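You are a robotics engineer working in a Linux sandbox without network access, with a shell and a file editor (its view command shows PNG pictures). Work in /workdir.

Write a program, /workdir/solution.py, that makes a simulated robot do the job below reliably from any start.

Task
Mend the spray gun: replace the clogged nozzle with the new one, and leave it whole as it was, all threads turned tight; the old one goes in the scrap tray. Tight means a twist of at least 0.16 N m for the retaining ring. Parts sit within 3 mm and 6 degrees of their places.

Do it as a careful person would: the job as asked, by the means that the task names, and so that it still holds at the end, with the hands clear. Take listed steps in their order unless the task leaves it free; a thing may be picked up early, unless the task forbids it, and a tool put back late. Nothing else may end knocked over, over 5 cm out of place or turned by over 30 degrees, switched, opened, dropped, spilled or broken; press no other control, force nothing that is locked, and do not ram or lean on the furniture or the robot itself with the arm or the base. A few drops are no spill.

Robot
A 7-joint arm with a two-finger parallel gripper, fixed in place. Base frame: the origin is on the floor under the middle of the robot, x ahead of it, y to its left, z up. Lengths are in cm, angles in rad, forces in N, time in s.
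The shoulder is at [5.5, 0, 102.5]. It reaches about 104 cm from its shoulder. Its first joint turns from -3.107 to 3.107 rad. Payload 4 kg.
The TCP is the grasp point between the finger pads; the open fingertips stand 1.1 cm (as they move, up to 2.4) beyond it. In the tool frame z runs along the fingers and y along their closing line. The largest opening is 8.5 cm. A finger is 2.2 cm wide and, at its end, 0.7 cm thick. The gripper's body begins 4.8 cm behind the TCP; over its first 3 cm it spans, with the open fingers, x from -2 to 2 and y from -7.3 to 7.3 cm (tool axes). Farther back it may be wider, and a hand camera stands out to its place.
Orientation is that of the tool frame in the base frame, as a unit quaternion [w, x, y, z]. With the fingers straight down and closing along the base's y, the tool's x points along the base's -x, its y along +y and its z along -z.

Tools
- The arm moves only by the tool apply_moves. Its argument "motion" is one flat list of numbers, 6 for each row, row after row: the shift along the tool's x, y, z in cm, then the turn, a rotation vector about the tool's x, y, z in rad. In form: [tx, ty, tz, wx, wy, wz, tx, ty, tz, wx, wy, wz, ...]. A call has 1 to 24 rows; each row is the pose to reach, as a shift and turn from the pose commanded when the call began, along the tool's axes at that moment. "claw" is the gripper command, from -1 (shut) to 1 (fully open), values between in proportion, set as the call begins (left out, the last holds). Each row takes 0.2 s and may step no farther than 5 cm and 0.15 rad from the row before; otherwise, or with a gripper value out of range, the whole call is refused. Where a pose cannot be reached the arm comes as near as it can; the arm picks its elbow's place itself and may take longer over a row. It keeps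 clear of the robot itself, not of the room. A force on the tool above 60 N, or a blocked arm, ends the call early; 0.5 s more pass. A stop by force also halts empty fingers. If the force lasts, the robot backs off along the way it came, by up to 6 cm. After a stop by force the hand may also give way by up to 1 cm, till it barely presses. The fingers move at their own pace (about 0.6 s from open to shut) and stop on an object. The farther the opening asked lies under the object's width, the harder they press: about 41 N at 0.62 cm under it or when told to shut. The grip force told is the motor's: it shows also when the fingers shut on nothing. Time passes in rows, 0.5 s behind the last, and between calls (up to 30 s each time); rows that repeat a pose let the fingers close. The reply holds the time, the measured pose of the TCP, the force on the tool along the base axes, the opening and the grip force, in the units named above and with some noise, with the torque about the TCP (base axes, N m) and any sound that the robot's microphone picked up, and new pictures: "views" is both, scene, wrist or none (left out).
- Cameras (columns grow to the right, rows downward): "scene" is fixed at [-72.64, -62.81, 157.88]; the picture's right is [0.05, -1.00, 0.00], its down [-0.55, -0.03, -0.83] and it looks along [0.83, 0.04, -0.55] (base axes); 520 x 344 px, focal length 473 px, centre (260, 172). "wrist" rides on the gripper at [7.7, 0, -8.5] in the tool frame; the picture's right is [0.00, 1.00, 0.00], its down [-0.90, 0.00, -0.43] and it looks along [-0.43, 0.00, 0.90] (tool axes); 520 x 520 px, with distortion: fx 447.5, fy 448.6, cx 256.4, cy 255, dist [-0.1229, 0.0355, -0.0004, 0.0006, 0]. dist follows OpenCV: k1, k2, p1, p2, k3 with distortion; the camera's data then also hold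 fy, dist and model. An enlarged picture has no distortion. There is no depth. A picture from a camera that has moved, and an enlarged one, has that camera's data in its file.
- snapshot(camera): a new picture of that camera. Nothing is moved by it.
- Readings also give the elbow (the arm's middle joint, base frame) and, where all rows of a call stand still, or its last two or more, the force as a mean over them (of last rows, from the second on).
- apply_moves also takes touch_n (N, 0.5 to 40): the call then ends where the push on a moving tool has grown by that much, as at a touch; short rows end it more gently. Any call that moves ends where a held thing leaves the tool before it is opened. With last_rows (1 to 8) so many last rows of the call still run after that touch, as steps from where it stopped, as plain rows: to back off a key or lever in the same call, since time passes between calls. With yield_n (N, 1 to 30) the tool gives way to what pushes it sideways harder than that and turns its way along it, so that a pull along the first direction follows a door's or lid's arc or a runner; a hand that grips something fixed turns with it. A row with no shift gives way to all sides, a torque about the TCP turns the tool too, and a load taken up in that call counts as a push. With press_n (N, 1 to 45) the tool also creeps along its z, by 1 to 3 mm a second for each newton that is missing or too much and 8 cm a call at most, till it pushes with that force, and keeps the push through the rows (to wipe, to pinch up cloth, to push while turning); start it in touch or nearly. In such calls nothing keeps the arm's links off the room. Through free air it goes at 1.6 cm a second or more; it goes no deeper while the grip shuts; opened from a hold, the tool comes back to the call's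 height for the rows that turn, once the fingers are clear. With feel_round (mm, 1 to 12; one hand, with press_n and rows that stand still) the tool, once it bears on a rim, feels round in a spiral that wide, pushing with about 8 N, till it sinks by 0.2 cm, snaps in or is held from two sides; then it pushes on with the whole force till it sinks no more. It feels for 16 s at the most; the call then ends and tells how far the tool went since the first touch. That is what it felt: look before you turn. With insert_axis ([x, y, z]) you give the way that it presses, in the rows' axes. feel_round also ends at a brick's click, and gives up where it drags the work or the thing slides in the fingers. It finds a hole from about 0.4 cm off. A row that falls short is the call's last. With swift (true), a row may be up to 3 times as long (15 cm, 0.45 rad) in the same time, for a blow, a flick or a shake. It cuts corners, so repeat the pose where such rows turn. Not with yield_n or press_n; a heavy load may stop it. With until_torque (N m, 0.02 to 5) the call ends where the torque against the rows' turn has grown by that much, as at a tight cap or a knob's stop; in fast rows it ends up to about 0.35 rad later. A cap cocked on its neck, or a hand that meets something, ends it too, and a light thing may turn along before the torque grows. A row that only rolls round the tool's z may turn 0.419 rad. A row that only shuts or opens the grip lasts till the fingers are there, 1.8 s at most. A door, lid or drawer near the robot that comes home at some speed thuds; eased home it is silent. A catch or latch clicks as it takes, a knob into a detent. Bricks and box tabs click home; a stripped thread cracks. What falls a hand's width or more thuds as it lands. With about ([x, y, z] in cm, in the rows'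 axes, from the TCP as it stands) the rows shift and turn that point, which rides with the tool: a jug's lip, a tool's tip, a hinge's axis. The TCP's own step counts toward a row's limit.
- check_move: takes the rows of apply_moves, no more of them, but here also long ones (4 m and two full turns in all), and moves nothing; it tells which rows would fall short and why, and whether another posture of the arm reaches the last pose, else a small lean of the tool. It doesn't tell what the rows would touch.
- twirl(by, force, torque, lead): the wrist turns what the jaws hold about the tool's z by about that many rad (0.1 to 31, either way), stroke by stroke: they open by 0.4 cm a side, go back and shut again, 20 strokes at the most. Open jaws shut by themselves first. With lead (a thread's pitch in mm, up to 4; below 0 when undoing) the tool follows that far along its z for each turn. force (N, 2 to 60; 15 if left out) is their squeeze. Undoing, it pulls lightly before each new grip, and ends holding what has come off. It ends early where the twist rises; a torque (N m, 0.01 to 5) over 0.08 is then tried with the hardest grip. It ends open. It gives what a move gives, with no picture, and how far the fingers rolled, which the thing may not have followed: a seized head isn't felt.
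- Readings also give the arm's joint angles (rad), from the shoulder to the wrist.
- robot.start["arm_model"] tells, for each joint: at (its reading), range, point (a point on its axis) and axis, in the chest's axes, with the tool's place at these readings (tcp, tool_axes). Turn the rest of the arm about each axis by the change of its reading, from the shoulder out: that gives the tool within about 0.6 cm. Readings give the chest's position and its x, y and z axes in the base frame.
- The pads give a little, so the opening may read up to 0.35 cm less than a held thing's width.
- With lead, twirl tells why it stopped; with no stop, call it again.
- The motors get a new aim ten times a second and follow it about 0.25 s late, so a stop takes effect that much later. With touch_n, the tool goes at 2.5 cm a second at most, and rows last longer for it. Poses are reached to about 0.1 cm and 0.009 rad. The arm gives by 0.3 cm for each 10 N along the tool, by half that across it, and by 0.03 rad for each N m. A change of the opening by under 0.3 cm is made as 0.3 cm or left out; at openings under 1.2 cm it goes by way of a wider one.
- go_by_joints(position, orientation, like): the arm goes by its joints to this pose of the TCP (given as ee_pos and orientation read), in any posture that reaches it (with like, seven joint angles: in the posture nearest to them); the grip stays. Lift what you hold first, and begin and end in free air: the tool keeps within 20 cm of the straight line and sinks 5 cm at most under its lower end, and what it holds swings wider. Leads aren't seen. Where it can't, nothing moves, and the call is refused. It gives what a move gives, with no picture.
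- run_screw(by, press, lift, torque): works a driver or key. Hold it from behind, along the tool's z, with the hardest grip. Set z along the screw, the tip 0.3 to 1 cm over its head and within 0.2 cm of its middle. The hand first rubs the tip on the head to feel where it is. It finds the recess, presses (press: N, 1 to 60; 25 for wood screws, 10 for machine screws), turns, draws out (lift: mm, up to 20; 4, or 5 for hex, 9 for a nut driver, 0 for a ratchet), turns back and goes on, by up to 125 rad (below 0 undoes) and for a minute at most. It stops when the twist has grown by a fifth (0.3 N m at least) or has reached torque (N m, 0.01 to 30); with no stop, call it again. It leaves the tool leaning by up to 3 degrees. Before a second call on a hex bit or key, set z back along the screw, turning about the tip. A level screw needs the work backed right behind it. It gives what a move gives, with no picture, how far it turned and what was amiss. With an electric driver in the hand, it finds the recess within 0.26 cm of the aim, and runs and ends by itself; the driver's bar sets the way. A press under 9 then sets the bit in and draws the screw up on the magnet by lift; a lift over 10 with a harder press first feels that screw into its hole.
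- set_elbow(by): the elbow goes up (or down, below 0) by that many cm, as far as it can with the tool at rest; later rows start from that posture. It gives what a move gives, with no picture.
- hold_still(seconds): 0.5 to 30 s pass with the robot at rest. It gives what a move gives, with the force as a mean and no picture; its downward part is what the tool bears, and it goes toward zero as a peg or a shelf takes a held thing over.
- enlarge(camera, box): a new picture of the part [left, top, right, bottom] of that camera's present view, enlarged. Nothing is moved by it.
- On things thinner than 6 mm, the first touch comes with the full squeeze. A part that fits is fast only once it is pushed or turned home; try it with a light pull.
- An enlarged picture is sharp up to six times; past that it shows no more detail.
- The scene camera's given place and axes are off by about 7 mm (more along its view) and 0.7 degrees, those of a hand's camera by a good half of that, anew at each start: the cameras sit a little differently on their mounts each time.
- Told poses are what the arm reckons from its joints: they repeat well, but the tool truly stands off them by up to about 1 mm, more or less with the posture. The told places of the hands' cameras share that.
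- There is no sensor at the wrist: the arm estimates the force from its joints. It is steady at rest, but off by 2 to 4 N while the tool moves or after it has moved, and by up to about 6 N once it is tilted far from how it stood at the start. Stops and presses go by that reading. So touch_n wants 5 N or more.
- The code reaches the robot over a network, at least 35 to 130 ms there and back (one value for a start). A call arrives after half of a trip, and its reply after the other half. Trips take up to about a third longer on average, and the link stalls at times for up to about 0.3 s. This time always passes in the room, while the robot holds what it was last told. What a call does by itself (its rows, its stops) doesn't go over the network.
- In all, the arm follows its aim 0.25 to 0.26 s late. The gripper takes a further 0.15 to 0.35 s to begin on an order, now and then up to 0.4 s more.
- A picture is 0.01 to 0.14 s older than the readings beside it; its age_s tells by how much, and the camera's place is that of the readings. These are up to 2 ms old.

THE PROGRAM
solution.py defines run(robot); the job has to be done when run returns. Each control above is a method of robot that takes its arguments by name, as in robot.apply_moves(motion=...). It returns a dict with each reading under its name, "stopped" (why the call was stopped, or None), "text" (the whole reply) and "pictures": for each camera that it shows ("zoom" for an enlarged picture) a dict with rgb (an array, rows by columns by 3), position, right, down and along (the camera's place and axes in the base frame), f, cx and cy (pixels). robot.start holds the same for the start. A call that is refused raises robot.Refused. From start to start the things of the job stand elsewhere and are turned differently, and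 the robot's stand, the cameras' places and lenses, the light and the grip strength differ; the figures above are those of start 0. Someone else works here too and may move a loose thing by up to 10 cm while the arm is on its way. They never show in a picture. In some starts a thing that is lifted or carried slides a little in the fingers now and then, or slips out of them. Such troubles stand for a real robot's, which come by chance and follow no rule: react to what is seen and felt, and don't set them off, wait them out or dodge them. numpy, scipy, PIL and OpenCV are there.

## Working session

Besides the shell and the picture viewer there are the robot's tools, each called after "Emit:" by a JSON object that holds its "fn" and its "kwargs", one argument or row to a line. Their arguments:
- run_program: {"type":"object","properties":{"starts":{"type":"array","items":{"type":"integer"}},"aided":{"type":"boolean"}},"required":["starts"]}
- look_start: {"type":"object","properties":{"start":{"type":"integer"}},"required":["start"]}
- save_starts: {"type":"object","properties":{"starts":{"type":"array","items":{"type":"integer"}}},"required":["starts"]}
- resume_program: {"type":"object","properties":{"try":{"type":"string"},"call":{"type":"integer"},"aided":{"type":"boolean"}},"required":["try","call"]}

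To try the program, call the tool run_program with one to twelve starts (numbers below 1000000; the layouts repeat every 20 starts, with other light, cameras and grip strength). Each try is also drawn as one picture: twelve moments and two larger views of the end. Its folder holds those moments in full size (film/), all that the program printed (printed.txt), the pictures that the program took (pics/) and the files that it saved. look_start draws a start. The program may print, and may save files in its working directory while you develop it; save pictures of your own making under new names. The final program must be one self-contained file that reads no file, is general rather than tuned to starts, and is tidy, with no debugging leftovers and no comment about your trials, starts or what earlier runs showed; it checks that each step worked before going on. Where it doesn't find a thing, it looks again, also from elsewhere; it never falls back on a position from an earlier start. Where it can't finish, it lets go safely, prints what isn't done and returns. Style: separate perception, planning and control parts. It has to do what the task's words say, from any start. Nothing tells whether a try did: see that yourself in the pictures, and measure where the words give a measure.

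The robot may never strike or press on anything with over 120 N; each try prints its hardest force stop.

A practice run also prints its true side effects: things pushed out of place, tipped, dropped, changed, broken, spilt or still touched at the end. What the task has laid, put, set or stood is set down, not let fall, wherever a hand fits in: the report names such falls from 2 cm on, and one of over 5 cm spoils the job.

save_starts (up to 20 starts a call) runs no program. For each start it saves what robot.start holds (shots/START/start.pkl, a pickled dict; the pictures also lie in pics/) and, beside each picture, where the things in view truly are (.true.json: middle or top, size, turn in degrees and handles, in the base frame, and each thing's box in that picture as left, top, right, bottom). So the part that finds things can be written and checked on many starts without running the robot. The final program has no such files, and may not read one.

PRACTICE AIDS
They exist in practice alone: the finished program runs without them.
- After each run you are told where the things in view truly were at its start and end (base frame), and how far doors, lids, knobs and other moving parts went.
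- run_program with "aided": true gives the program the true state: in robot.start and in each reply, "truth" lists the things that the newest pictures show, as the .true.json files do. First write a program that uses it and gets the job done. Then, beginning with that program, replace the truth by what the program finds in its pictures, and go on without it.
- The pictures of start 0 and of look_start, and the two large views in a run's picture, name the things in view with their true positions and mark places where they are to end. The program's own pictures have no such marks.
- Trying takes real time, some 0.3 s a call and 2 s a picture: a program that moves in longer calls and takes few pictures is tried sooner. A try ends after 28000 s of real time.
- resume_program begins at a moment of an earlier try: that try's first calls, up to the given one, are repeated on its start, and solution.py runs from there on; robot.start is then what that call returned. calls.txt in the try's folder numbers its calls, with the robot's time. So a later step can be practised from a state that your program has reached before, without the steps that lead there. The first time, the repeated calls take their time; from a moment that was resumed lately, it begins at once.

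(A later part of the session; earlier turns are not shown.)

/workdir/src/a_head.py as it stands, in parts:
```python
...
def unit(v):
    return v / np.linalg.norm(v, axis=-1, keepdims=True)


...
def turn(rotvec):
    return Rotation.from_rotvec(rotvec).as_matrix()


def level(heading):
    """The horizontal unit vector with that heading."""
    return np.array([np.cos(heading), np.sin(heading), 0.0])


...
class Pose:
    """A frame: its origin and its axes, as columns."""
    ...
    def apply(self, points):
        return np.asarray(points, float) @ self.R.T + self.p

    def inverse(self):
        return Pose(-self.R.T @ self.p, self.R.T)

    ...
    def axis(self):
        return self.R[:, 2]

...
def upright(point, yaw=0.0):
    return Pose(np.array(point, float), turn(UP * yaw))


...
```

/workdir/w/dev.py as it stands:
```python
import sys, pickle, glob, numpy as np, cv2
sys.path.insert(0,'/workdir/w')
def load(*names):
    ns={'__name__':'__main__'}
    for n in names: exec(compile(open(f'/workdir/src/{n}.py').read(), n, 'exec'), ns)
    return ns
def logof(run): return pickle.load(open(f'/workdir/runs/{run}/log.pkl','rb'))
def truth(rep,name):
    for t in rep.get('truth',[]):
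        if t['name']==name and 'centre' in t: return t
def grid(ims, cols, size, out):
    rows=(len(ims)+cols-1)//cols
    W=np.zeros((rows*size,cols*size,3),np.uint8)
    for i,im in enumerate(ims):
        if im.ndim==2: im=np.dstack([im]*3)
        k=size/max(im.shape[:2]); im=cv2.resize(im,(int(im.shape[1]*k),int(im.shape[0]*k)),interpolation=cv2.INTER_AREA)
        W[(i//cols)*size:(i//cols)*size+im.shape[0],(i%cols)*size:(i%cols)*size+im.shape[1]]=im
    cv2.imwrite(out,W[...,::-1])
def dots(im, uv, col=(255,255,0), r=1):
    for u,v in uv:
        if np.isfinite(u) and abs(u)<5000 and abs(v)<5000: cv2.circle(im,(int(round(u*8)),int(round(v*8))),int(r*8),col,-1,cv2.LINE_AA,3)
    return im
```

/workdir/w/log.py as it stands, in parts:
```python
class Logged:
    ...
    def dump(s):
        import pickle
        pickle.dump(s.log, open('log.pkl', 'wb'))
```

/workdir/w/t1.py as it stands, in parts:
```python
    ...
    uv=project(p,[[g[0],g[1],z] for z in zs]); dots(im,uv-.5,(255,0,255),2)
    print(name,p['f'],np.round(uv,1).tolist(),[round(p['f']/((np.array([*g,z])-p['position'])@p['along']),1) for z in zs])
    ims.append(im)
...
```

View /workdir/w/m.png

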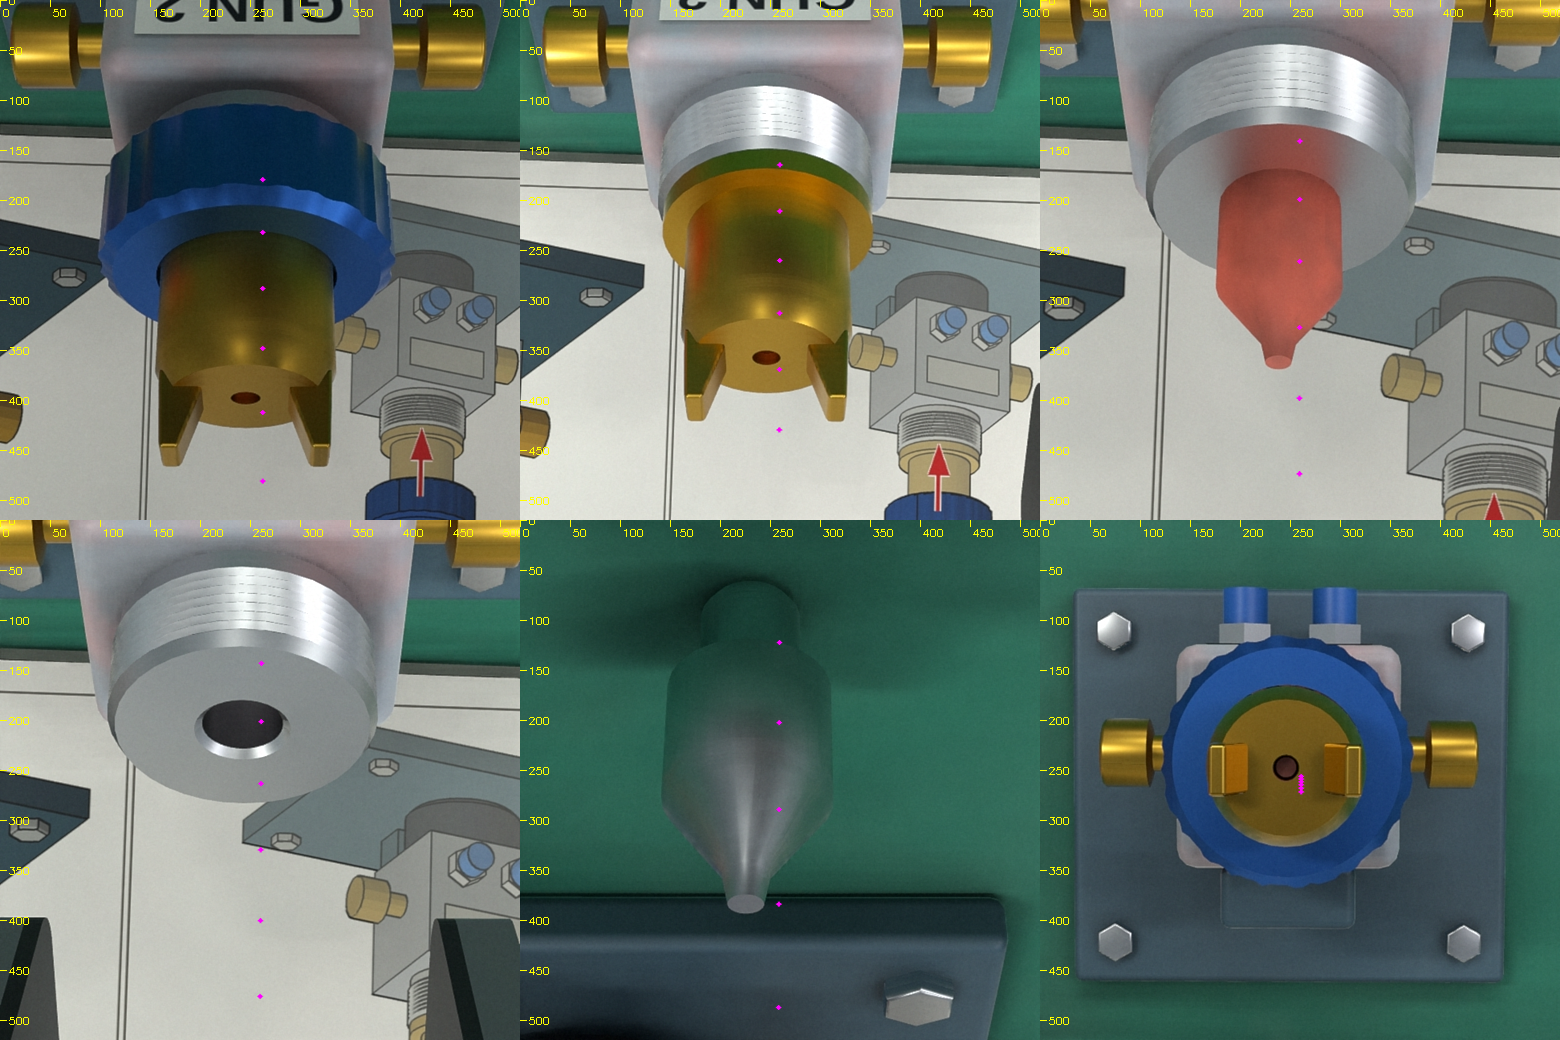

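```bash
cd /workdir; cat > src/b_shape.py <<'EOF'


# ======================================================================================
# Models of the parts
# ======================================================================================

class Shape:
    """A turned part in its own frame: z along its axis, from its foot up.

    skin and bore are its outer and inner profiles as (radius, z), from the foot up; rims are the
    sharp circular edges; horn is (inner x at the root, inner x at the top, outer x, half width,
    z of the root, z of the top) of the two horns that stand on its x axis.
    """

    def __init__(self, skin, rims, bore=None, horn=None):
        self.skin = np.array(skin, float)
        self.rims = rims
        self.bore = None if bore is None else np.array(bore, float)
        self.horn = horn
        self.radius = self.skin[:, 0].max()
        self.height = horn[5] if horn else self.skin[-1, 1]

    def holds(self, points):
        """Which of these points lie within the material."""
        x, y, z = np.moveaxis(points, -1, 0)
        r = np.hypot(x, y)
        skim = 0.012
        inside = (r < np.interp(z, self.skin[:, 1], self.skin[:, 0]) - skim)
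        inside &= (z > self.skin[0, 1] + skim) & (z < self.skin[-1, 1] - skim)
        if self.bore is not None:
            inside &= r > np.interp(z, self.bore[:, 1], self.bore[:, 0]) + skim
        if self.horn:
            root, tip, outer, half, low, high = self.horn
            inside |= ((abs(x) > np.interp(z, [low, high], [root, tip]) + skim) & (abs(x) < outer - skim)
                       & (abs(y) < half - skim) & (z > low - 0.2) & (z < high - skim))
        return inside

    def edges(self, eye, spacing=0.1):
        """Points and tangents of the edges that can be seen from eye."""
        lines = self._flanks(eye) + self._horn_lines()
        pieces = [self._circle(r, z, spacing) for r, z in self.rims] + self._shoulders(eye, spacing)
        for a, b in lines:
            count = max(1, int(np.linalg.norm(b - a) / spacing))
            share = (np.arange(count)[:, None] + 0.5) / count
            pieces.append((a + share * (b - a), np.tile(unit(b - a), (count, 1))))
        points, tangents = (np.concatenate(column) for column in zip(*pieces))
        steps = np.geomspace(0.03, 5.0, 40)[:, None, None]
        seen = ~self.holds(points + steps * unit(eye - points)).any(axis=0)
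        return points[seen], tangents[seen]

    @staticmethod
    def _circle(r, z, spacing):
        angle = np.linspace(0, 2 * np.pi, max(20, int(2 * np.pi * r / spacing)), endpoint=False)
        c, s = np.cos(angle), np.sin(angle)
        return np.c_[r * c, r * s, np.full_like(c, z)], np.c_[-s, c, np.zeros_like(c)]

    def _flanks(self, eye):
        """The straight outlines of the cones and cylinders."""
        lines = []
        for (r0, z0), (r1, z1) in zip(self.skin[:-1], self.skin[1:]):
            if z1 - z0 > 0.05:
                cosine = (r0 + (r1 - r0) / (z1 - z0) * (eye[2] - z0)) / max(np.hypot(*eye[:2]), 1e-6)
                for side in (-1, 1) if abs(cosine) < 1 else ():
                    out = level(np.arctan2(eye[1], eye[0]) + side * np.arccos(cosine))
                    lines.append((r0 * out + z0 * UP, r1 * out + z1 * UP))
        return lines

    def _shoulders(self, eye, spacing):
        """The arcs along which a blunt corner of the profile makes the outline."""
        profile = np.vstack([[0, self.skin[0, 1]], self.skin, [0, self.skin[-1, 1]]])
        arcs = []
        for before, (r, z), after in zip(profile, profile[1:], profile[2:]):
            if (r, z) not in self.rims:
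                points, tangents = self._circle(r, z, spacing)
                sight = eye - points
                outward = (sight[:, :2] * points[:, :2]).sum(axis=1) / r
                faces = [dz * outward - dr * sight[:, 2] > 0 for dr, dz in ((r, z) - before, after - (r, z))]
                arcs.append((points[faces[0] != faces[1]], tangents[faces[0] != faces[1]]))
        return arcs

    def _horn_lines(self):
        if not self.horn:
            return []
        root, tip, outer, half, low, high = self.horn
        lines = [((tip, -half, high), (tip, half, high)), ((outer, -half, high), (outer, half, high)),
                 ((root, -half, low), (root, half, low))]
        for y in (-half, half):
            lines += [((tip, y, high), (outer, y, high)), ((root, y, low), (tip, y, high)),
                      ((outer, y, low), (outer, y, high))]
        return [tuple(np.array(line) * [side, 1, 1]) for line in lines for side in (-1, 1)]
EOF
cat > src/d_view.py <<'EOF'


# ======================================================================================
# Perception
# ======================================================================================

class View:
    """A picture and its camera. mount is the correction to the camera's told pose."""

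    def __init__(self, picture, mount=IDENTITY):
        self.rgb = picture["rgb"]
        self.told = Pose(np.array(picture["position"], float),
                         np.column_stack([picture[k] for k in ("right", "down", "along")]))
        self.camera = self.told @ mount
        self.focal = np.array([picture["f"], picture.get("fy", picture["f"])])
        self.centre = np.array([picture["cx"], picture["cy"]]) - 0.5
        self.lens = np.array(picture.get("dist", np.zeros(5)), float)
        self.size = np.array(self.rgb.shape[1::-1])
        self._slopes = None

    def _distort(self, xy):
        k1, k2, p1, p2, k3 = self.lens
        x, y = xy[..., 0], xy[..., 1]
        r2 = x * x + y * y
        radial = 1 + r2 * (k1 + r2 * (k2 + r2 * k3))
        return np.stack([x * radial + 2 * p1 * x * y + p2 * (r2 + 2 * x * x),
                         y * radial + 2 * p2 * x * y + p1 * (r2 + 2 * y * y)], axis=-1)

    def pixels(self, points):
        local = self.camera.inverse().apply(points)
        xy = np.clip(local[..., :2] / np.maximum(local[..., 2:], 1e-3), -2, 2)
        return self._distort(xy) * self.focal + self.centre

    def rays(self, pixels):
        seen = (np.asarray(pixels, float) - self.centre) / self.focal
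        xy = seen
        for _ in range(8):
            xy = xy + seen - self._distort(xy)
        return unit(np.concatenate([xy, np.ones_like(xy[..., :1])], axis=-1) @ self.camera.R.T)

    def on_plane(self, pixels, z):
        """Where the rays of these pixels meet the level plane at height z."""
        rays = self.rays(pixels)
        return self.camera.p + rays * (z - self.camera.p[2]) / np.minimum(rays[..., 2:], -1e-3)

    def scale(self, point):
        """Pixels per cm at that point."""
        return self.focal[0] / max((point - self.camera.p) @ self.camera.axis, 1.0)

    def shows(self, pixels, margin=0):
        return ((pixels >= margin) & (pixels <= self.size - 1 - margin)).all(axis=-1)

    @property
    def slopes(self):
        """The colour gradient's tensor (xx, xy, yy) at each pixel, in units of the grain."""
        if self._slopes is None:
            smooth = cv2.GaussianBlur(self.rgb.astype(np.float32), (0, 0), 1.2)
            gx, gy = (cv2.Sobel(smooth, cv2.CV_32F, dx, 1 - dx, scale=1 / 8) for dx in (1, 0))
            tensor = np.dstack([(gx * gx).sum(2), (gx * gy).sum(2), (gy * gy).sum(2)])
            grain = np.percentile(tensor[..., 0] + tensor[..., 2], 30)
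            self._slopes = tensor / np.clip(grain, 0.08, 0.6)
        return self._slopes


def sample(image, pixels):
    """The image's values at these pixels, interpolated; zero outside it."""
    pixels = np.asarray(pixels, np.float32)
    flat = pixels.reshape(-1, 2)
    rows = np.pad(flat, ((0, -len(flat) % 512), (0, 0))).reshape(-1, 512, 2)
    values = cv2.remap(image, rows, None, cv2.INTER_LINEAR).reshape(rows.size // 2, -1)[:len(flat)]
    return values.reshape(pixels.shape[:-1] + image.shape[2:])


def across(slopes, normals):
    """The squared gradient along the normals."""
    nx, ny = normals[..., 0], normals[..., 1]
    return np.maximum(slopes[..., 0] * nx * nx + 2 * slopes[..., 1] * nx * ny + slopes[..., 2] * ny * ny, 0)


def edginess(slopes, normals):
    """From 0 to 1: how surely an edge with that normal is there."""
    strength = across(slopes, normals)
    aligned = np.maximum(3 * strength - 2 * (slopes[..., 0] + slopes[..., 2]), 0)
    return aligned / (strength + 6.0)


# ---- fitting a shape's edges to pictures ---------------------------------------------

def outline(view, shape, pose, hidden=None, spacing=0.1):
    """The shape's edges in this view: points in its own frame, pixels and normals."""
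    own, tangents = shape.edges(pose.inverse().apply(view.camera.p), spacing)
    points = pose.apply(own)
    pixels = view.pixels(points)
    along = view.pixels(pose.apply(own + 0.01 * tangents)) - pixels
    keep = view.shows(pixels, 3) & (np.linalg.norm(along, axis=1) > 0.002 * view.scale(pose.p))
    if hidden is not None:
        steps = np.linspace(0.05, 5.0, 30)[:, None, None]
        keep &= ~hidden(points + steps * unit(view.camera.p - points)).any(axis=0)
    return own[keep], pixels[keep], unit(along[keep])[:, ::-1] * [1, -1]


def best_shift(view, shape, pose, reach, hidden=None):
    """Slides the outline over the picture by up to reach cm: its best score and pixel shift."""
    _, pixels, normals = outline(view, shape, pose, hidden, 0.15)
    if len(pixels) < 10:
        return 0.0, np.zeros(2)
    scale = view.scale(pose.p)
    stride = max(1, int(scale / 35))
    span = int(np.ceil(reach * scale / stride))
    sector = np.round(np.arctan2(normals[:, 1], normals[:, 0]) / np.pi * 12).astype(int) % 12
    total = np.zeros((2 * span + 1, 2 * span + 1), np.float32)
    for k in np.unique(sector):
        normal = level(k * np.pi / 12)[:2].astype(np.float32)
        edge = cv2.dilate(edginess(view.slopes, normal), np.ones((2 * (stride // 2) + 1,) * 2))
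        edge = cv2.GaussianBlur(edge, (0, 0), 0.7 * stride)[::stride, ::stride]
        edge = np.pad(edge, span + 1)
        for u, v in np.round(pixels[sector == k] / stride).astype(int) + 1:
            total += edge[v:v + 2 * span + 1, u:u + 2 * span + 1]
    v, u = np.unravel_index(total.argmax(), total.shape)
    return float(total[v, u]) / len(pixels), (np.array([u, v]) - span) * float(stride)


def nearest_edges(view, pixels, normals, reach):
    """For each outline point, the picture's best edge along its normal: its pixel and its weight."""
    steps = np.arange(-np.ceil(reach), np.ceil(reach) + 0.1, 0.5)
    slopes = sample(view.slopes, pixels[:, None] + steps[:, None] * normals[:, None])
    strength = np.sqrt(across(slopes, normals[:, None]))
    sure = edginess(slopes, normals[:, None])
    left, middle, right = strength[:, :-2], strength[:, 1:-1], strength[:, 2:]
    merit = ((middle >= left) & (middle > right)) * sure[:, 1:-1] * middle ** 0.25
    merit *= np.exp(-(steps[1:-1] / reach) ** 2)
    pick = np.arange(len(pixels)), merit.argmax(axis=1)
    bend = np.minimum(left[pick] - 2 * middle[pick] + right[pick], -1e-6)
    offset = steps[1:-1][pick[1]] + np.clip(0.25 * (left[pick] - right[pick]) / bend, -0.25, 0.25)
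    return pixels + offset[:, None] * normals, np.where(merit[pick] > 0, sure[:, 1:-1][pick], 0.0)


def fit_edges(sightings, start, spread, hidden=None, reaches=(0.15, 0.1, 0.06, 0.04)):
    """Fits parameters so that edges fall on the pictures' edges.

    sightings(x) lists (view, shape, pose) for the parameters x; spread is how far each of them is
    expected to lie from start. Returns the parameters and the share of the edges that were found.
    """
    start = np.array(start, float)
    x = start
    for reach in reaches:
        matches = []
        for view, shape, pose in sightings(x):
            own, pixels, normals = outline(view, shape, pose, hidden)
            if len(own) < 10:
                return start, 0.0
            slack = max(reach * view.scale(pose.p), 2.0)
            matches.append((own, normals, slack / 3, *nearest_edges(view, pixels, normals, slack)))

        def misses(x):
            parts = [(x - start) / spread]
            for (view, _, pose), (own, normals, slack, found, weight) in zip(sightings(x), matches):
                miss = ((view.pixels(pose.apply(own)) - found) * normals).sum(axis=1) / slack
                parts.append(weight * np.sign(miss) * np.sqrt(np.log1p(miss ** 2)))
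            return np.concatenate(parts)

        x = least_squares(misses, x, x_scale=spread, max_nfev=12).x
    return x, float(np.mean([support(*sighting, hidden) for sighting in sightings(x)]))


def support(view, shape, pose, hidden=None):
    """The share of the shape's edges that the picture bears out."""
    _, pixels, normals = outline(view, shape, pose, hidden)
    if len(pixels) < 10:
        return 0.0
    slack = max(0.03 * view.scale(pose.p), 1.2)
    found, weight = nearest_edges(view, pixels, normals, slack + 1)
    return float(np.mean(weight * (np.linalg.norm(found - pixels, axis=1) < slack)))
EOF
cat > w/t2.py <<'EOF'
from dev import *
import time
globals().update(load('a_head','b_shape','d_view'))
names='ring_r ring_top_r ring_ch ring_in cap_r cap_top_r cap_z cap_ch hole root tip outer half high'.split()
d0=np.array([2.2,2.0,0.2,1.35,1.28,1.1,3.6,0.2,0.21,0.65,1.0,1.22,0.4,4.6])
def GUN(d):
    rr,rt,rc,ri,cr,ct,cz,cc,ho,root,tip,outer,half,high=d
    H=1.7
    return Shape([(rr,0.1),(rr,H-rc),(rt,H),(cr,H+1e-3),(cr,cz-cc),(ct,cz)],[(rt,H),(ri,H),(ct,cz),(ho,cz)],horn=(root,tip,outer,half,cz,high))
def mount(x): return Pose(x[:3], turn(x[3:6]))
if __name__=='__main__':
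  ims=[]; res={}
  for s in [0,1,2,3,4,7,10,13,17,19]:
    L=logof(f'010_start{s}')
    g=np.array(truth(L[0][2],'retaining ring')['centre']); g[2]=81.6
    views=[View(r['pictures']['zoom']) for n,k,r in L if n=='enlarge' and k['tag']=='cal']
    shape=GUN(d0); t0=time.time()
    P=upright(g,np.radians(45))
    sh=[best_shift(v,shape,P,1.0) for v in views]
    c=P.apply([0,0,2.5]); tg=[v.pixels(c)+q[1] for v,q in zip(views,sh)]
    def sight(x):
        for v in views: v.camera=v.told@mount(x)
        return [(v,shape,upright(g+x[6:9],np.radians(45)+x[9])) for v in views]
    spread=np.array([.3,.3,.3,.006,.006,.006,1,1,0.001,.1])
    x=least_squares(lambda x:np.concatenate([x/spread]+[(v.pixels(p.apply([0,0,2.5]))-t)/3 for (v,_,p),t in zip(sight(x),tg)]),np.zeros(10)).x
    x0=x.copy()
    x,q=fit_edges(lambda y:sight(y),x0,spread)
    print(s,np.round([q[0] for q in sh],2),np.round(x[:3],2),np.round(np.degrees(x[3:6]),2),np.round(x[6:9],3),round(np.degrees(x[9]),2),round(q,2),round(time.time()-t0,1))
    res[s]=x
    if s in (1,2):
        for v,sp,p in sight(x)[1:]: ims.append(dots(v.rgb.copy(),outline(v,sp,p)[1],r=0.8))
  pickle.dump(res,open('cal.pkl','wb'))
  grid(ims,4,390,'m.png')
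EOF
cd w; python3 t2.py
```

```text
0 [0.67 0.56 0.56 0.57 0.43] [ 0.28 -0.35  1.03] [0.23 0.11 0.44] [-0.056  0.039  0.   ] -1.03 0.6 1.2
1 [0.79 0.76 0.67 0.77 0.63] [ 0.22  0.32 -0.08] [-0.14 -0.11  0.07] [ 0.008 -0.077 -0.   ] -1.06 0.58 1.3
2 [0.68 0.57 0.51 0.62 0.46] [-0.14  0.19  0.49] [ 0.49  0.15 -0.07] [-0.004  0.208  0.   ] -0.34 0.58 1.3
3 [0.79 0.81 0.73 0.79 0.69] [-0.18  0.4   0.04] [ 0.3  -0.26  0.06] [-0.041  0.02   0.   ] 0.08 0.59 1.2
4 [0.65 0.52 0.48 0.55 0.43] [-0.2   0.62  1.  ] [ 0.01  0.29 -0.01] [ 0.048  0.061 -0.   ] -0.08 0.55 1.2
7 [0.63 0.56 0.5  0.54 0.44] [-0.26  0.22  0.87] [ 0.78 -0.22 -0.14] [ 0.089 -0.077 -0.   ] -0.49 0.6 1.2
10 [0.67 0.54 0.5  0.55 0.4 ] [0.3  0.41 1.08] [ 0.38 -0.34 -0.07] [-0.011  0.054 -0.   ] -0.52 0.56 1.1
13 [0.68 0.58 0.54 0.59 0.46] [ 0.46 -0.24  1.04] [-0.02 -0.34 -0.03] [-0.186  0.014  0.   ] -0.83 0.61 1.2
17 [0.68 0.58 0.51 0.57 0.44] [0.18 0.28 0.72] [ 0.05 -0.16  0.5 ] [-0.097  0.059  0.   ] -1.41 0.61 1.5
19 [0.8  0.76 0.69 0.76 0.61] [0.09 0.26 0.3 ] [0.8  0.03 0.11] [ 0.036 -0.005  0.   ] -1.36 0.58 1.2
```

View /workdir/w/m.png

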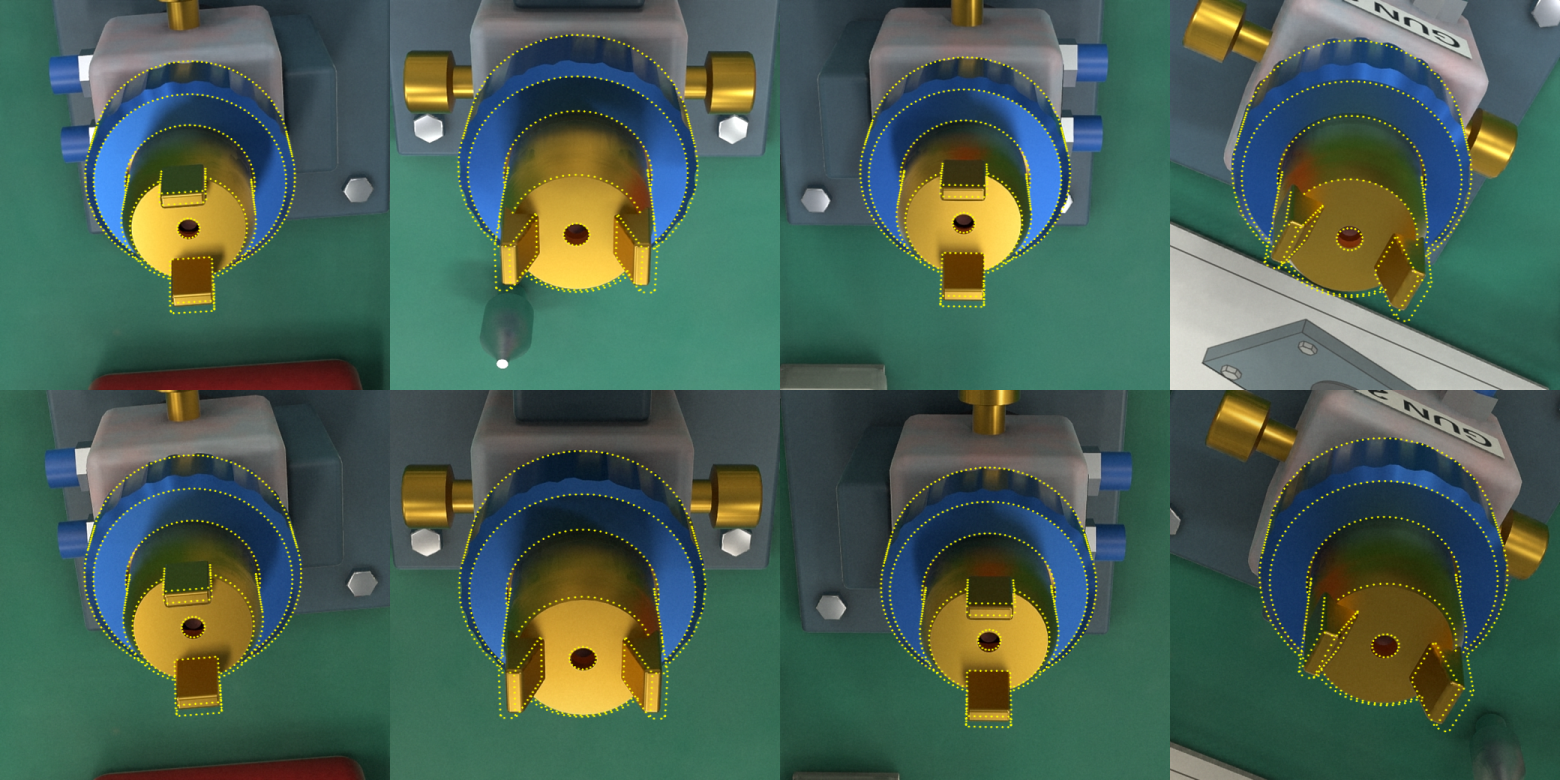

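```bash
cd /workdir/w; cat > dims.py <<'EOF'
from dev import *
globals().update(load('a_head','b_shape','d_view'))
from scipy.spatial import cKDTree
def fit_dims(make, d, dsig, groups, reaches, hidden=None):
    """groups: list of dict(sight=f(x)->[(view,pose)], x, x0, spread)"""
    d=np.array(d,float); d0=d.copy(); nd=len(d)
    for reach in reaches:
        shape=make(d); pert=[make(d+np.eye(nd)[k]*0.004) for k in range(nd)]
        N=nd+sum(len(g['x']) for g in groups); H=np.zeros((N,N)); b=np.zeros(N); o=nd; rs=[]
        H[:nd,:nd]+=np.diag(1/dsig**2); b[:nd]+=(d0-d)/dsig**2
        for g in groups:
            x=g['x']; n=len(x); idx=np.r_[np.arange(nd),o+np.arange(n)]
            H[o:o+n,o:o+n]+=np.diag(1/g['spread']**2); b[o:o+n]+=(g['x0']-x)/g['spread']**2
            for i in range(len(g['sight'](x))):
                v,p=g['sight'](x)[i]; hid=g.get('hidden',[None]*99)[i]
                own,pix,nor=outline(v,shape,p,hid)
                if len(own)<5: continue
                sl=max(2,reach*v.scale(p.p))
                found,w=nearest_edges(v,pix,nor,sl); r=((found-pix)*nor).sum(1)
                w=w**2/(1+(r/(sl/3))**2)/3**2
                J=np.zeros((len(own),nd+n)); eye=p.inverse().apply(v.camera.p)
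                o0,t0=shape.edges(eye,0.02); j0=cKDTree(o0).query(own)[1]
                for k in range(nd):
                    o1,t1=pert[k].edges(eye,0.02); dist,j=cKDTree(np.c_[o1,abs(t1)*.05]).query(np.c_[o0[j0],abs(t0[j0])*.05])
                    dv=o1[j]-o0[j0]; tt=unit(t1[j]+t0[j0]*np.sign((t1[j]*t0[j0]).sum(1))[:,None]+1e-9); dv-=tt*(dv*tt).sum(1)[:,None]
                    dv[np.linalg.norm(dv,axis=1)>0.012]=0
                    J[:,k]=((v.pixels(p.apply(own+dv))-pix)*nor).sum(1)/0.004
                for k in range(n):
                    v2,p2=g['sight'](x+np.eye(n)[k]*1e-4)[i]
                    J[:,nd+k]=((v2.pixels(p2.apply(own))-pix)*nor).sum(1)/1e-4
                H[np.ix_(idx,idx)]+=J.T@(J*w[:,None]); b[idx]+=J.T@(w*r); rs.append(np.median(abs(r)))
            o+=n
        dx=np.linalg.solve(H,b); d+=dx[:nd]; o=nd
        for g in groups: g['x']=g['x']+dx[o:o+len(g['x'])]; o+=len(g['x'])
        print(reach,round(np.mean(rs),2),np.round(d,3).tolist(),flush=True)
    return d
EOF
cat > t3.py <<'EOF'
from dims import *
import t2
d=np.array([2.15,1.94,0.2,1.31,1.24,1.07,3.6,0.2,0.2,0.62,0.96,1.16,0.38,4.55])
cal=pickle.load(open('cal.pkl','rb')); groups=[]
for s in cal:
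    L=logof(f'010_start{s}')
    g=np.array(truth(L[0][2],'retaining ring')['centre']); g[2]=81.6
    views=[View(r['pictures']['zoom']) for n,k,r in L if n=='enlarge' and k['tag']=='cal']
    def sight(x,views=views,g=g):
        for v in views: v.camera=v.told@t2.mount(x)
        return [(v,upright(g+x[6:9],np.radians(45)+x[9])) for v in views]
    spread=np.array([.25,.25,.25,.005,.005,.005,1,1,0.001,.1])
    shape=t2.GUN(d); P=upright(g,np.radians(45))
    sh=[best_shift(v,shape,P,1.0) for v in views]
    c=P.apply([0,0,2.5]); tg=[v.pixels(c)+q[1] for v,q in zip(views,sh)]
    x=least_squares(lambda x:np.concatenate([x/spread]+[(v.pixels(p.apply([0,0,2.5]))-t)/3 for (v,p),t in zip(sight(x),tg)]),np.zeros(10)).x
    groups.append(dict(sight=sight,x=x,x0=np.zeros(10),spread=spread,s=s))
d=fit_dims(t2.GUN,d,np.full(len(d),.2),groups,[.15,.12,.1,.08,.06,.05,.04,.04])
print(dict(zip(t2.names,np.round(d,3).tolist())))
ims=[]
for g in groups:
    x=g['x']; print(g['s'],np.round(x[:3],2),np.round(np.degrees(x[3:6]),2),np.round(x[6:9],3),round(np.degrees(x[9]),2),[round(support(v,t2.GUN(d),p),2) for v,p in g['sight'](x)])
    if g['s'] in (1,2):
        for v,p in g['sight'](x)[1:]: ims.append(dots(v.rgb.copy(),outline(v,t2.GUN(d),p)[1],r=0.8))
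pickle.dump({g['s']:g['x'] for g in groups},open('cal2.pkl','wb'))
grid(ims,4,390,'m.png')
EOF
time python3 t3.py
```

```text
0 [0.67 0.56 0.56 0.57 0.43] [ 0.28 -0.35  1.03] [0.23 0.11 0.44] [-0.056  0.039  0.   ] -1.03 0.6 1.2
1 [0.79 0.76 0.67 0.77 0.63] [ 0.22  0.32 -0.08] [-0.14 -0.11  0.07] [ 0.008 -0.077 -0.   ] -1.06 0.58 1.1
2 [0.68 0.57 0.51 0.62 0.46] [-0.14  0.19  0.49] [ 0.49  0.15 -0.07] [-0.004  0.208  0.   ] -0.34 0.58 1.3
3 [0.79 0.81 0.73 0.79 0.69] [-0.18  0.4   0.04] [ 0.3  -0.26  0.06] [-0.041  0.02   0.   ] 0.08 0.59 1.1
4 [0.65 0.52 0.48 0.55 0.43] [-0.2   0.62  1.  ] [ 0.01  0.29 -0.01] [ 0.048  0.061 -0.   ] -0.08 0.55 1.4
7 [0.63 0.56 0.5  0.54 0.44] [-0.26  0.22  0.87] [ 0.78 -0.22 -0.14] [ 0.089 -0.077 -0.   ] -0.49 0.6 1.5
10 [0.67 0.54 0.5  0.55 0.4 ] [0.3  0.41 1.08] [ 0.38 -0.34 -0.07] [-0.011  0.054 -0.   ] -0.52 0.56 1.6
13 [0.68 0.58 0.54 0.59 0.46] [ 0.46 -0.24  1.04] [-0.02 -0.34 -0.03] [-0.186  0.014  0.   ] -0.83 0.61 1.6
17 [0.68 0.58 0.51 0.57 0.44] [0.18 0.28 0.72] [ 0.05 -0.16  0.5 ] [-0.097  0.059  0.   ] -1.41 0.61 1.6
19 [0.8  0.76 0.69 0.76 0.61] [0.09 0.26 0.3 ] [0.8  0.03 0.11] [ 0.036 -0.005  0.   ] -1.36 0.58 1.7
0.15 3.41 [2.124, 1.968, 0.277, 1.319, 1.256, 1.08, 3.567, 0.261, 0.203, 0.614, 0.938, 1.149, 0.382, 4.487]
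0.12 2.48 [2.119, 1.985, 0.308, 1.331, 1.276, 1.086, 3.57, 0.33, 0.206, 0.612, 0.929, 1.151, 0.382, 4.463]
0.1 1.95 [2.123, 2.001, 0.336, 1.343, 1.292, 1.09, 3.59, 0.385, 0.208, 0.612, 0.926, 1.154, 0.384, 4.469]
0.08 1.65 [2.125, 2.014, 0.361, 1.355, 1.302, 1.092, 3.616, 0.42, 0.209, 0.614, 0.925, 1.156, 0.386, 4.486]
0.06 1.41 [2.126, 2.025, 0.38, 1.364, 1.309, 1.094, 3.637, 0.436, 0.21, 0.616, 0.926, 1.16, 0.388, 4.502]
0.05 1.26 [2.124, 2.035, 0.377, 1.373, 1.314, 1.097, 3.654, 0.446, 0.211, 0.617, 0.928, 1.162, 0.389, 4.516]
0.04 1.05 [2.121, 2.043, 0.368, 1.38, 1.318, 1.099, 3.665, 0.45, 0.211, 0.619, 0.93, 1.165, 0.391, 4.526]
0.04 0.94 [2.118, 2.048, 0.367, 1.385, 1.321, 1.101, 3.673, 0.451, 0.212, 0.62, 0.931, 1.167, 0.391, 4.533]
{'ring_r': 2.118, 'ring_top_r': 2.048, 'ring_ch': 0.367, 'ring_in': 1.385, 'cap_r': 1.321, 'cap_top_r': 1.101, 'cap_z': 3.673, 'cap_ch': 0.451, 'hole': 0.212, 'root': 0.62, 'tip': 0.931, 'outer': 1.167, 'half': 0.391, 'high': 4.533}
0 [ 0.26 -0.36  0.54] [0.37 0.16 0.02] [-0.054  0.042  0.   ] 0.04 [0.32, 0.76, 0.72, 0.59, 0.59]
1 [ 0.21  0.22 -0.5 ] [-0.51 -0.06 -0.07] [ 0.005 -0.077 -0.   ] 0.1 [0.7, 0.73, 0.72, 0.72, 0.48]
2 [-0.13  0.05  0.08] [0.06 0.11 0.07] [-0.008  0.207  0.   ] -0.16 [0.7, 0.7, 0.7, 0.73, 0.67]
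3 [-0.22  0.28 -0.36] [-0.09 -0.17 -0.02] [-0.039  0.02  -0.   ] 0.66 [0.71, 0.74, 0.72, 0.73, 0.72]
4 [-0.18  0.56  0.59] [-0.15  0.19  0.16] [0.048 0.055 0.   ] 0.03 [0.72, 0.42, 0.73, 0.75, 0.71]
7 [-0.26  0.1   0.46] [ 0.41 -0.24 -0.06] [ 0.093 -0.079  0.   ] -0.12 [0.73, 0.74, 0.73, 0.76, 0.72]
10 [0.27 0.31 0.53] [ 0.18 -0.19 -0.15] [-0.014  0.059  0.   ] -0.05 [0.31, 0.53, 0.64, 0.41, 0.5]
13 [ 0.42 -0.25  0.64] [ 0.07 -0.15 -0.14] [-0.185  0.016  0.   ] -0.51 [0.3, 0.75, 0.73, 0.65, 0.72]
17 [0.1  0.17 0.32] [-0.31  0.1   0.07] [-0.096  0.057  0.   ] 0.1 [0.71, 0.74, 0.73, 0.74, 0.71]
19 [ 0.08  0.06 -0.1 ] [ 0.12  0.07 -0.01] [ 0.038 -0.006 -0.   ] -0.07 [0.41, 0.73, 0.71, 0.68, 0.7]
real	1m30.827s
user	1m37.150s
sys	0m2.578s
```

View /workdir/w/m.png

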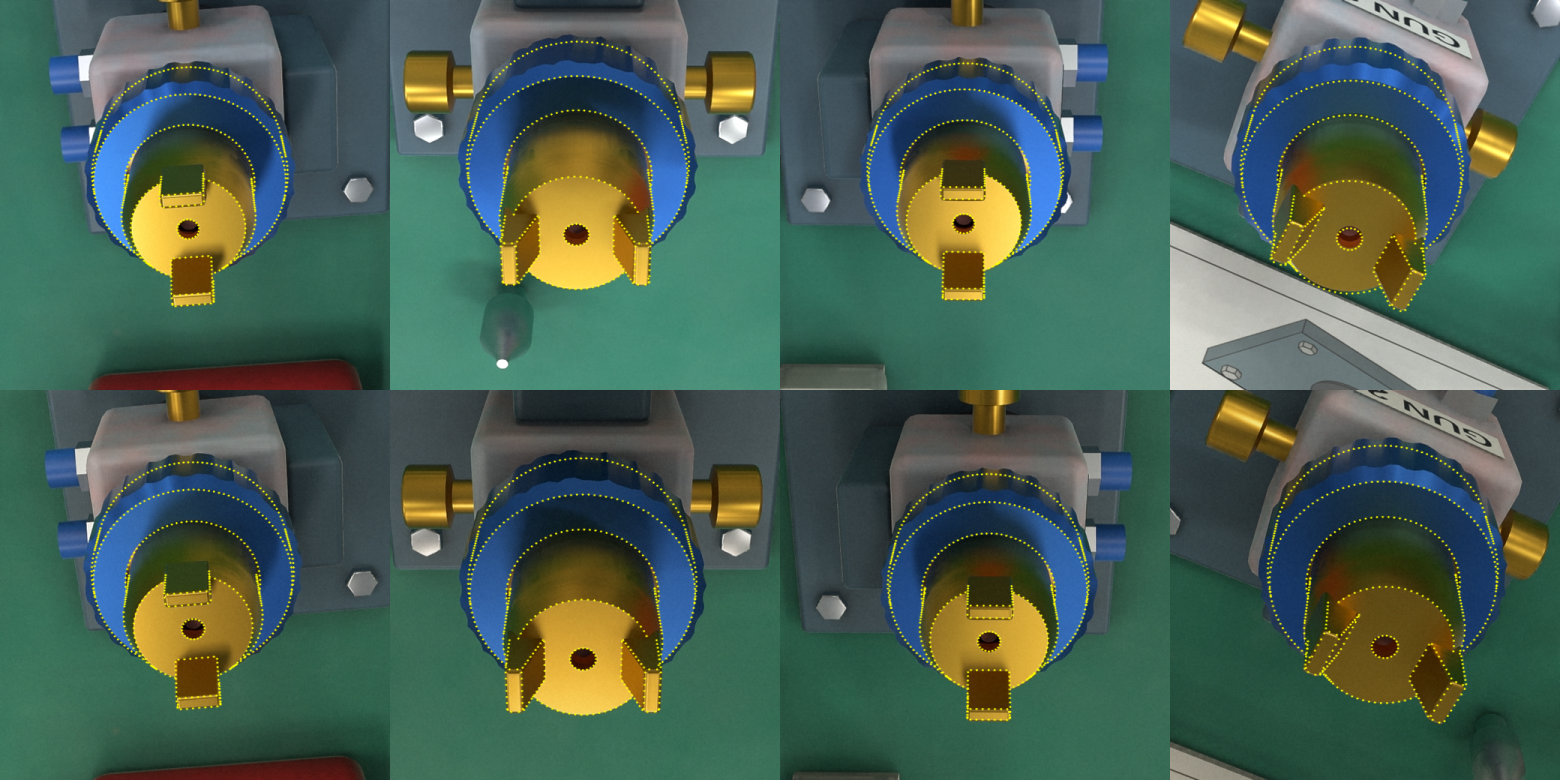

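```bash
cd /workdir/w; sed -i 's/^globals().update(load(.a_head.,.b_shape.,.d_view.))$/&/' t2.py; cat > t4.py <<'EOF'
from dims import *
import t2
d=np.array([2.23,2.06,0.2,1.39,1.325,1.105,3.69,0.4,0.212,0.62,0.935,1.17,0.393,4.55])
cal=pickle.load(open('cal2.pkl','rb')); groups=[]
for s in cal:
    L=logof(f'010_start{s}')
    g=np.array(truth(L[0][2],'retaining ring')['centre']); g[2]=81.6
    for n,k,r in L:
        if n=='enlarge' and k['tag']=='cal':
            v=View(r['pictures']['zoom'],t2.mount(cal[s]))
            sight=lambda x,v=v,g=g:[(v,upright(g+x[:3],np.radians(45)+x[3]))]
            x,q=fit_edges(lambda x:[(v,t2.GUN(d),sight(x)[0][1])],cal[s][6:10],np.array([1,1,1,.1]))
            groups.append(dict(sight=sight,x=x,x0=x.copy(),spread=np.array([1,1,1,.1]),s=s,v=v))
sig=np.full(len(d),.2); sig[[0,1,2]]=1e-4
d=fit_dims(t2.GUN,d,sig,groups,[.06,.05,.04,.04])
print(dict(zip(t2.names,np.round(d,3).tolist())))
S=list(cal)
obs=[(S.index(g['s']),g['v'].told,g['v'].camera.inverse().apply(g['sight'](g['x'])[0][1].apply([0,0,1.7]))) for g in groups]
def res(y):
    k=y[0]; X=y[1:].reshape(-1,8); out=[(X[:,:6]/[.25,.25,.25,.005,.005,.005]).ravel()]
    for i,T,c in obs: out.append(((T@t2.mount(X[i])).apply(c*k)-[X[i,6],X[i,7],83.3])/0.04)
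    return np.concatenate(out)
y0=np.r_[1,np.concatenate([np.r_[cal[s][:6],[g for g in groups if g['s']==s][0]['sight'](np.zeros(4))[0][1].p[:2]] for s in S])]
o=least_squares(res,y0); y=o.x
print('scale',y[0], np.sqrt(np.linalg.inv(o.jac.T@o.jac)[0,0])); X=y[1:].reshape(-1,8)
print(np.round(np.c_[X[:,:3],np.degrees(X[:,3:6]),X[:,6:]],2)); print('mean',X[:,:3].mean(0))
r=res(y)[60:].reshape(-1,5,3)*0.04; print('rms',np.sqrt((r**2).mean((0,1))),abs(r).max()); print(np.round(r.mean(0),3))
print([round(support(g['v'],t2.GUN(d),g['sight'](g['x'])[0][1]),2) for g in groups])
print('yaw',np.round(np.degrees([g['x'][3] for g in groups]).reshape(-1,5),1))
pickle.dump({s:X[i] for i,s in enumerate(S)},open('cal3.pkl','wb'))
EOF
time python3 t4.py
```

```text
0 [0.67 0.56 0.56 0.57 0.43] [ 0.28 -0.35  1.03] [0.23 0.11 0.44] [-0.056  0.039  0.   ] -1.03 0.6 1.9
1 [0.79 0.76 0.67 0.77 0.63] [ 0.22  0.32 -0.08] [-0.14 -0.11  0.07] [ 0.008 -0.077 -0.   ] -1.06 0.58 1.6
2 [0.68 0.57 0.51 0.62 0.46] [-0.14  0.19  0.49] [ 0.49  0.15 -0.07] [-0.004  0.208  0.   ] -0.34 0.58 1.6
3 [0.79 0.81 0.73 0.79 0.69] [-0.18  0.4   0.04] [ 0.3  -0.26  0.06] [-0.041  0.02   0.   ] 0.08 0.59 1.1
4 [0.65 0.52 0.48 0.55 0.43] [-0.2   0.62  1.  ] [ 0.01  0.29 -0.01] [ 0.048  0.061 -0.   ] -0.08 0.55 1.2
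7 [0.63 0.56 0.5  0.54 0.44] [-0.26  0.22  0.87] [ 0.78 -0.22 -0.14] [ 0.089 -0.077 -0.   ] -0.49 0.6 1.3
10 [0.67 0.54 0.5  0.55 0.4 ] [0.3  0.41 1.08] [ 0.38 -0.34 -0.07] [-0.011  0.054 -0.   ] -0.52 0.56 1.1
13 [0.68 0.58 0.54 0.59 0.46] [ 0.46 -0.24  1.04] [-0.02 -0.34 -0.03] [-0.186  0.014  0.   ] -0.83 0.61 1.1
17 [0.68 0.58 0.51 0.57 0.44] [0.18 0.28 0.72] [ 0.05 -0.16  0.5 ] [-0.097  0.059  0.   ] -1.41 0.61 1.1
19 [0.8  0.76 0.69 0.76 0.61] [0.09 0.26 0.3 ] [0.8  0.03 0.11] [ 0.036 -0.005  0.   ] -1.36 0.58 1.1
0.06 0.45 [2.23, 2.06, 0.2, 1.392, 1.324, 1.104, 3.688, 0.43, 0.212, 0.621, 0.934, 1.171, 0.393, 4.546]
0.05 0.45 [2.23, 2.06, 0.2, 1.393, 1.324, 1.104, 3.688, 0.444, 0.212, 0.621, 0.934, 1.172, 0.393, 4.545]
0.04 0.44 [2.23, 2.06, 0.2, 1.394, 1.325, 1.105, 3.689, 0.447, 0.213, 0.622, 0.935, 1.174, 0.393, 4.546]
0.04 0.42 [2.23, 2.06, 0.2, 1.394, 1.325, 1.105, 3.689, 0.449, 0.213, 0.622, 0.935, 1.174, 0.393, 4.546]
{'ring_r': 2.23, 'ring_top_r': 2.06, 'ring_ch': 0.2, 'ring_in': 1.394, 'cap_r': 1.325, 'cap_top_r': 1.105, 'cap_z': 3.689, 'cap_ch': 0.449, 'hole': 0.213, 'root': 0.622, 'tip': 0.935, 'outer': 1.174, 'half': 0.393, 'high': 4.546}
scale 0.9977866369610126 0.0016765477708317307
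[[ 2.500e-01 -4.300e-01  5.900e-01  3.000e-02  2.100e-01  5.000e-02
   3.034e+01 -6.147e+01]
 [ 1.800e-01  2.900e-01 -5.600e-01 -2.900e-01  5.000e-02 -1.000e-02
   2.330e+01 -5.458e+01]
 [-1.000e-01  5.000e-02  3.000e-02  3.000e-02  1.000e-02  3.000e-02
   2.330e+01 -5.428e+01]
 [-2.300e-01  2.700e-01 -4.200e-01 -1.200e-01 -1.100e-01 -1.000e-02
   3.036e+01 -4.028e+01]
 [-1.400e-01  5.600e-01  5.900e-01 -1.900e-01  5.000e-02  5.000e-02
   1.986e+01 -5.084e+01]
 [-2.800e-01  2.000e-02  4.200e-01  1.500e-01 -1.600e-01 -2.000e-02
   3.399e+01 -4.388e+01]
 [ 2.400e-01  2.600e-01  6.700e-01 -1.100e-01 -1.100e-01 -1.000e-01
   2.327e+01 -6.145e+01]
 [ 3.900e-01 -2.900e-01  6.200e-01 -1.300e-01 -6.000e-02 -1.000e-01
   2.672e+01 -5.799e+01]
 [ 1.100e-01  2.100e-01  2.700e-01 -1.700e-01  7.000e-02  1.000e-02
   3.031e+01 -4.735e+01]
 [ 8.000e-02  6.000e-02 -1.500e-01  1.500e-01  7.000e-02  2.000e-02
   2.333e+01 -5.450e+01]]
mean [0.04954709 0.10145434 0.20489776]
rms [0.01245367 0.0149288  0.0149064 ] 0.048454899142925
[[ 0.    -0.002 -0.013]
 [ 0.007  0.001  0.006]
 [-0.002  0.006  0.003]
 [-0.003 -0.001  0.007]
 [-0.002 -0.004  0.   ]]
[0.69, 0.75, 0.75, 0.73, 0.7, 0.71, 0.76, 0.73, 0.72, 0.72, 0.7, 0.72, 0.71, 0.75, 0.67, 0.72, 0.74, 0.74, 0.75, 0.71, 0.74, 0.76, 0.77, 0.77, 0.72, 0.74, 0.75, 0.76, 0.77, 0.71, 0.71, 0.71, 0.74, 0.72, 0.72, 0.7, 0.76, 0.74, 0.73, 0.71, 0.72, 0.77, 0.74, 0.75, 0.73, 0.71, 0.74, 0.72, 0.72, 0.69]
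yaw [[-0.4  0.  -0.  -0.1  1.1]
 [-0.2  0.1 -0.1 -0.   0.9]
 [-0.2  0.1 -0.2 -0.4 -0.2]
 [ 0.4  0.6  0.7  0.3  1.3]
 [-0.1 -0.3 -0.  -0.3 -0.2]
 [-0.3 -0.  -0.2 -0.2  0.5]
 [-0.4 -0.1 -0.  -0.   0.6]
 [-0.9 -0.7 -0.8 -0.5  0.3]
 [-0.1  0.  -0.2 -0.3  0.6]
 [-0.8 -0.1  0.  -0.3  0.5]]
real	0m57.167s
user	1m3.827s
sys	0m2.087s
```

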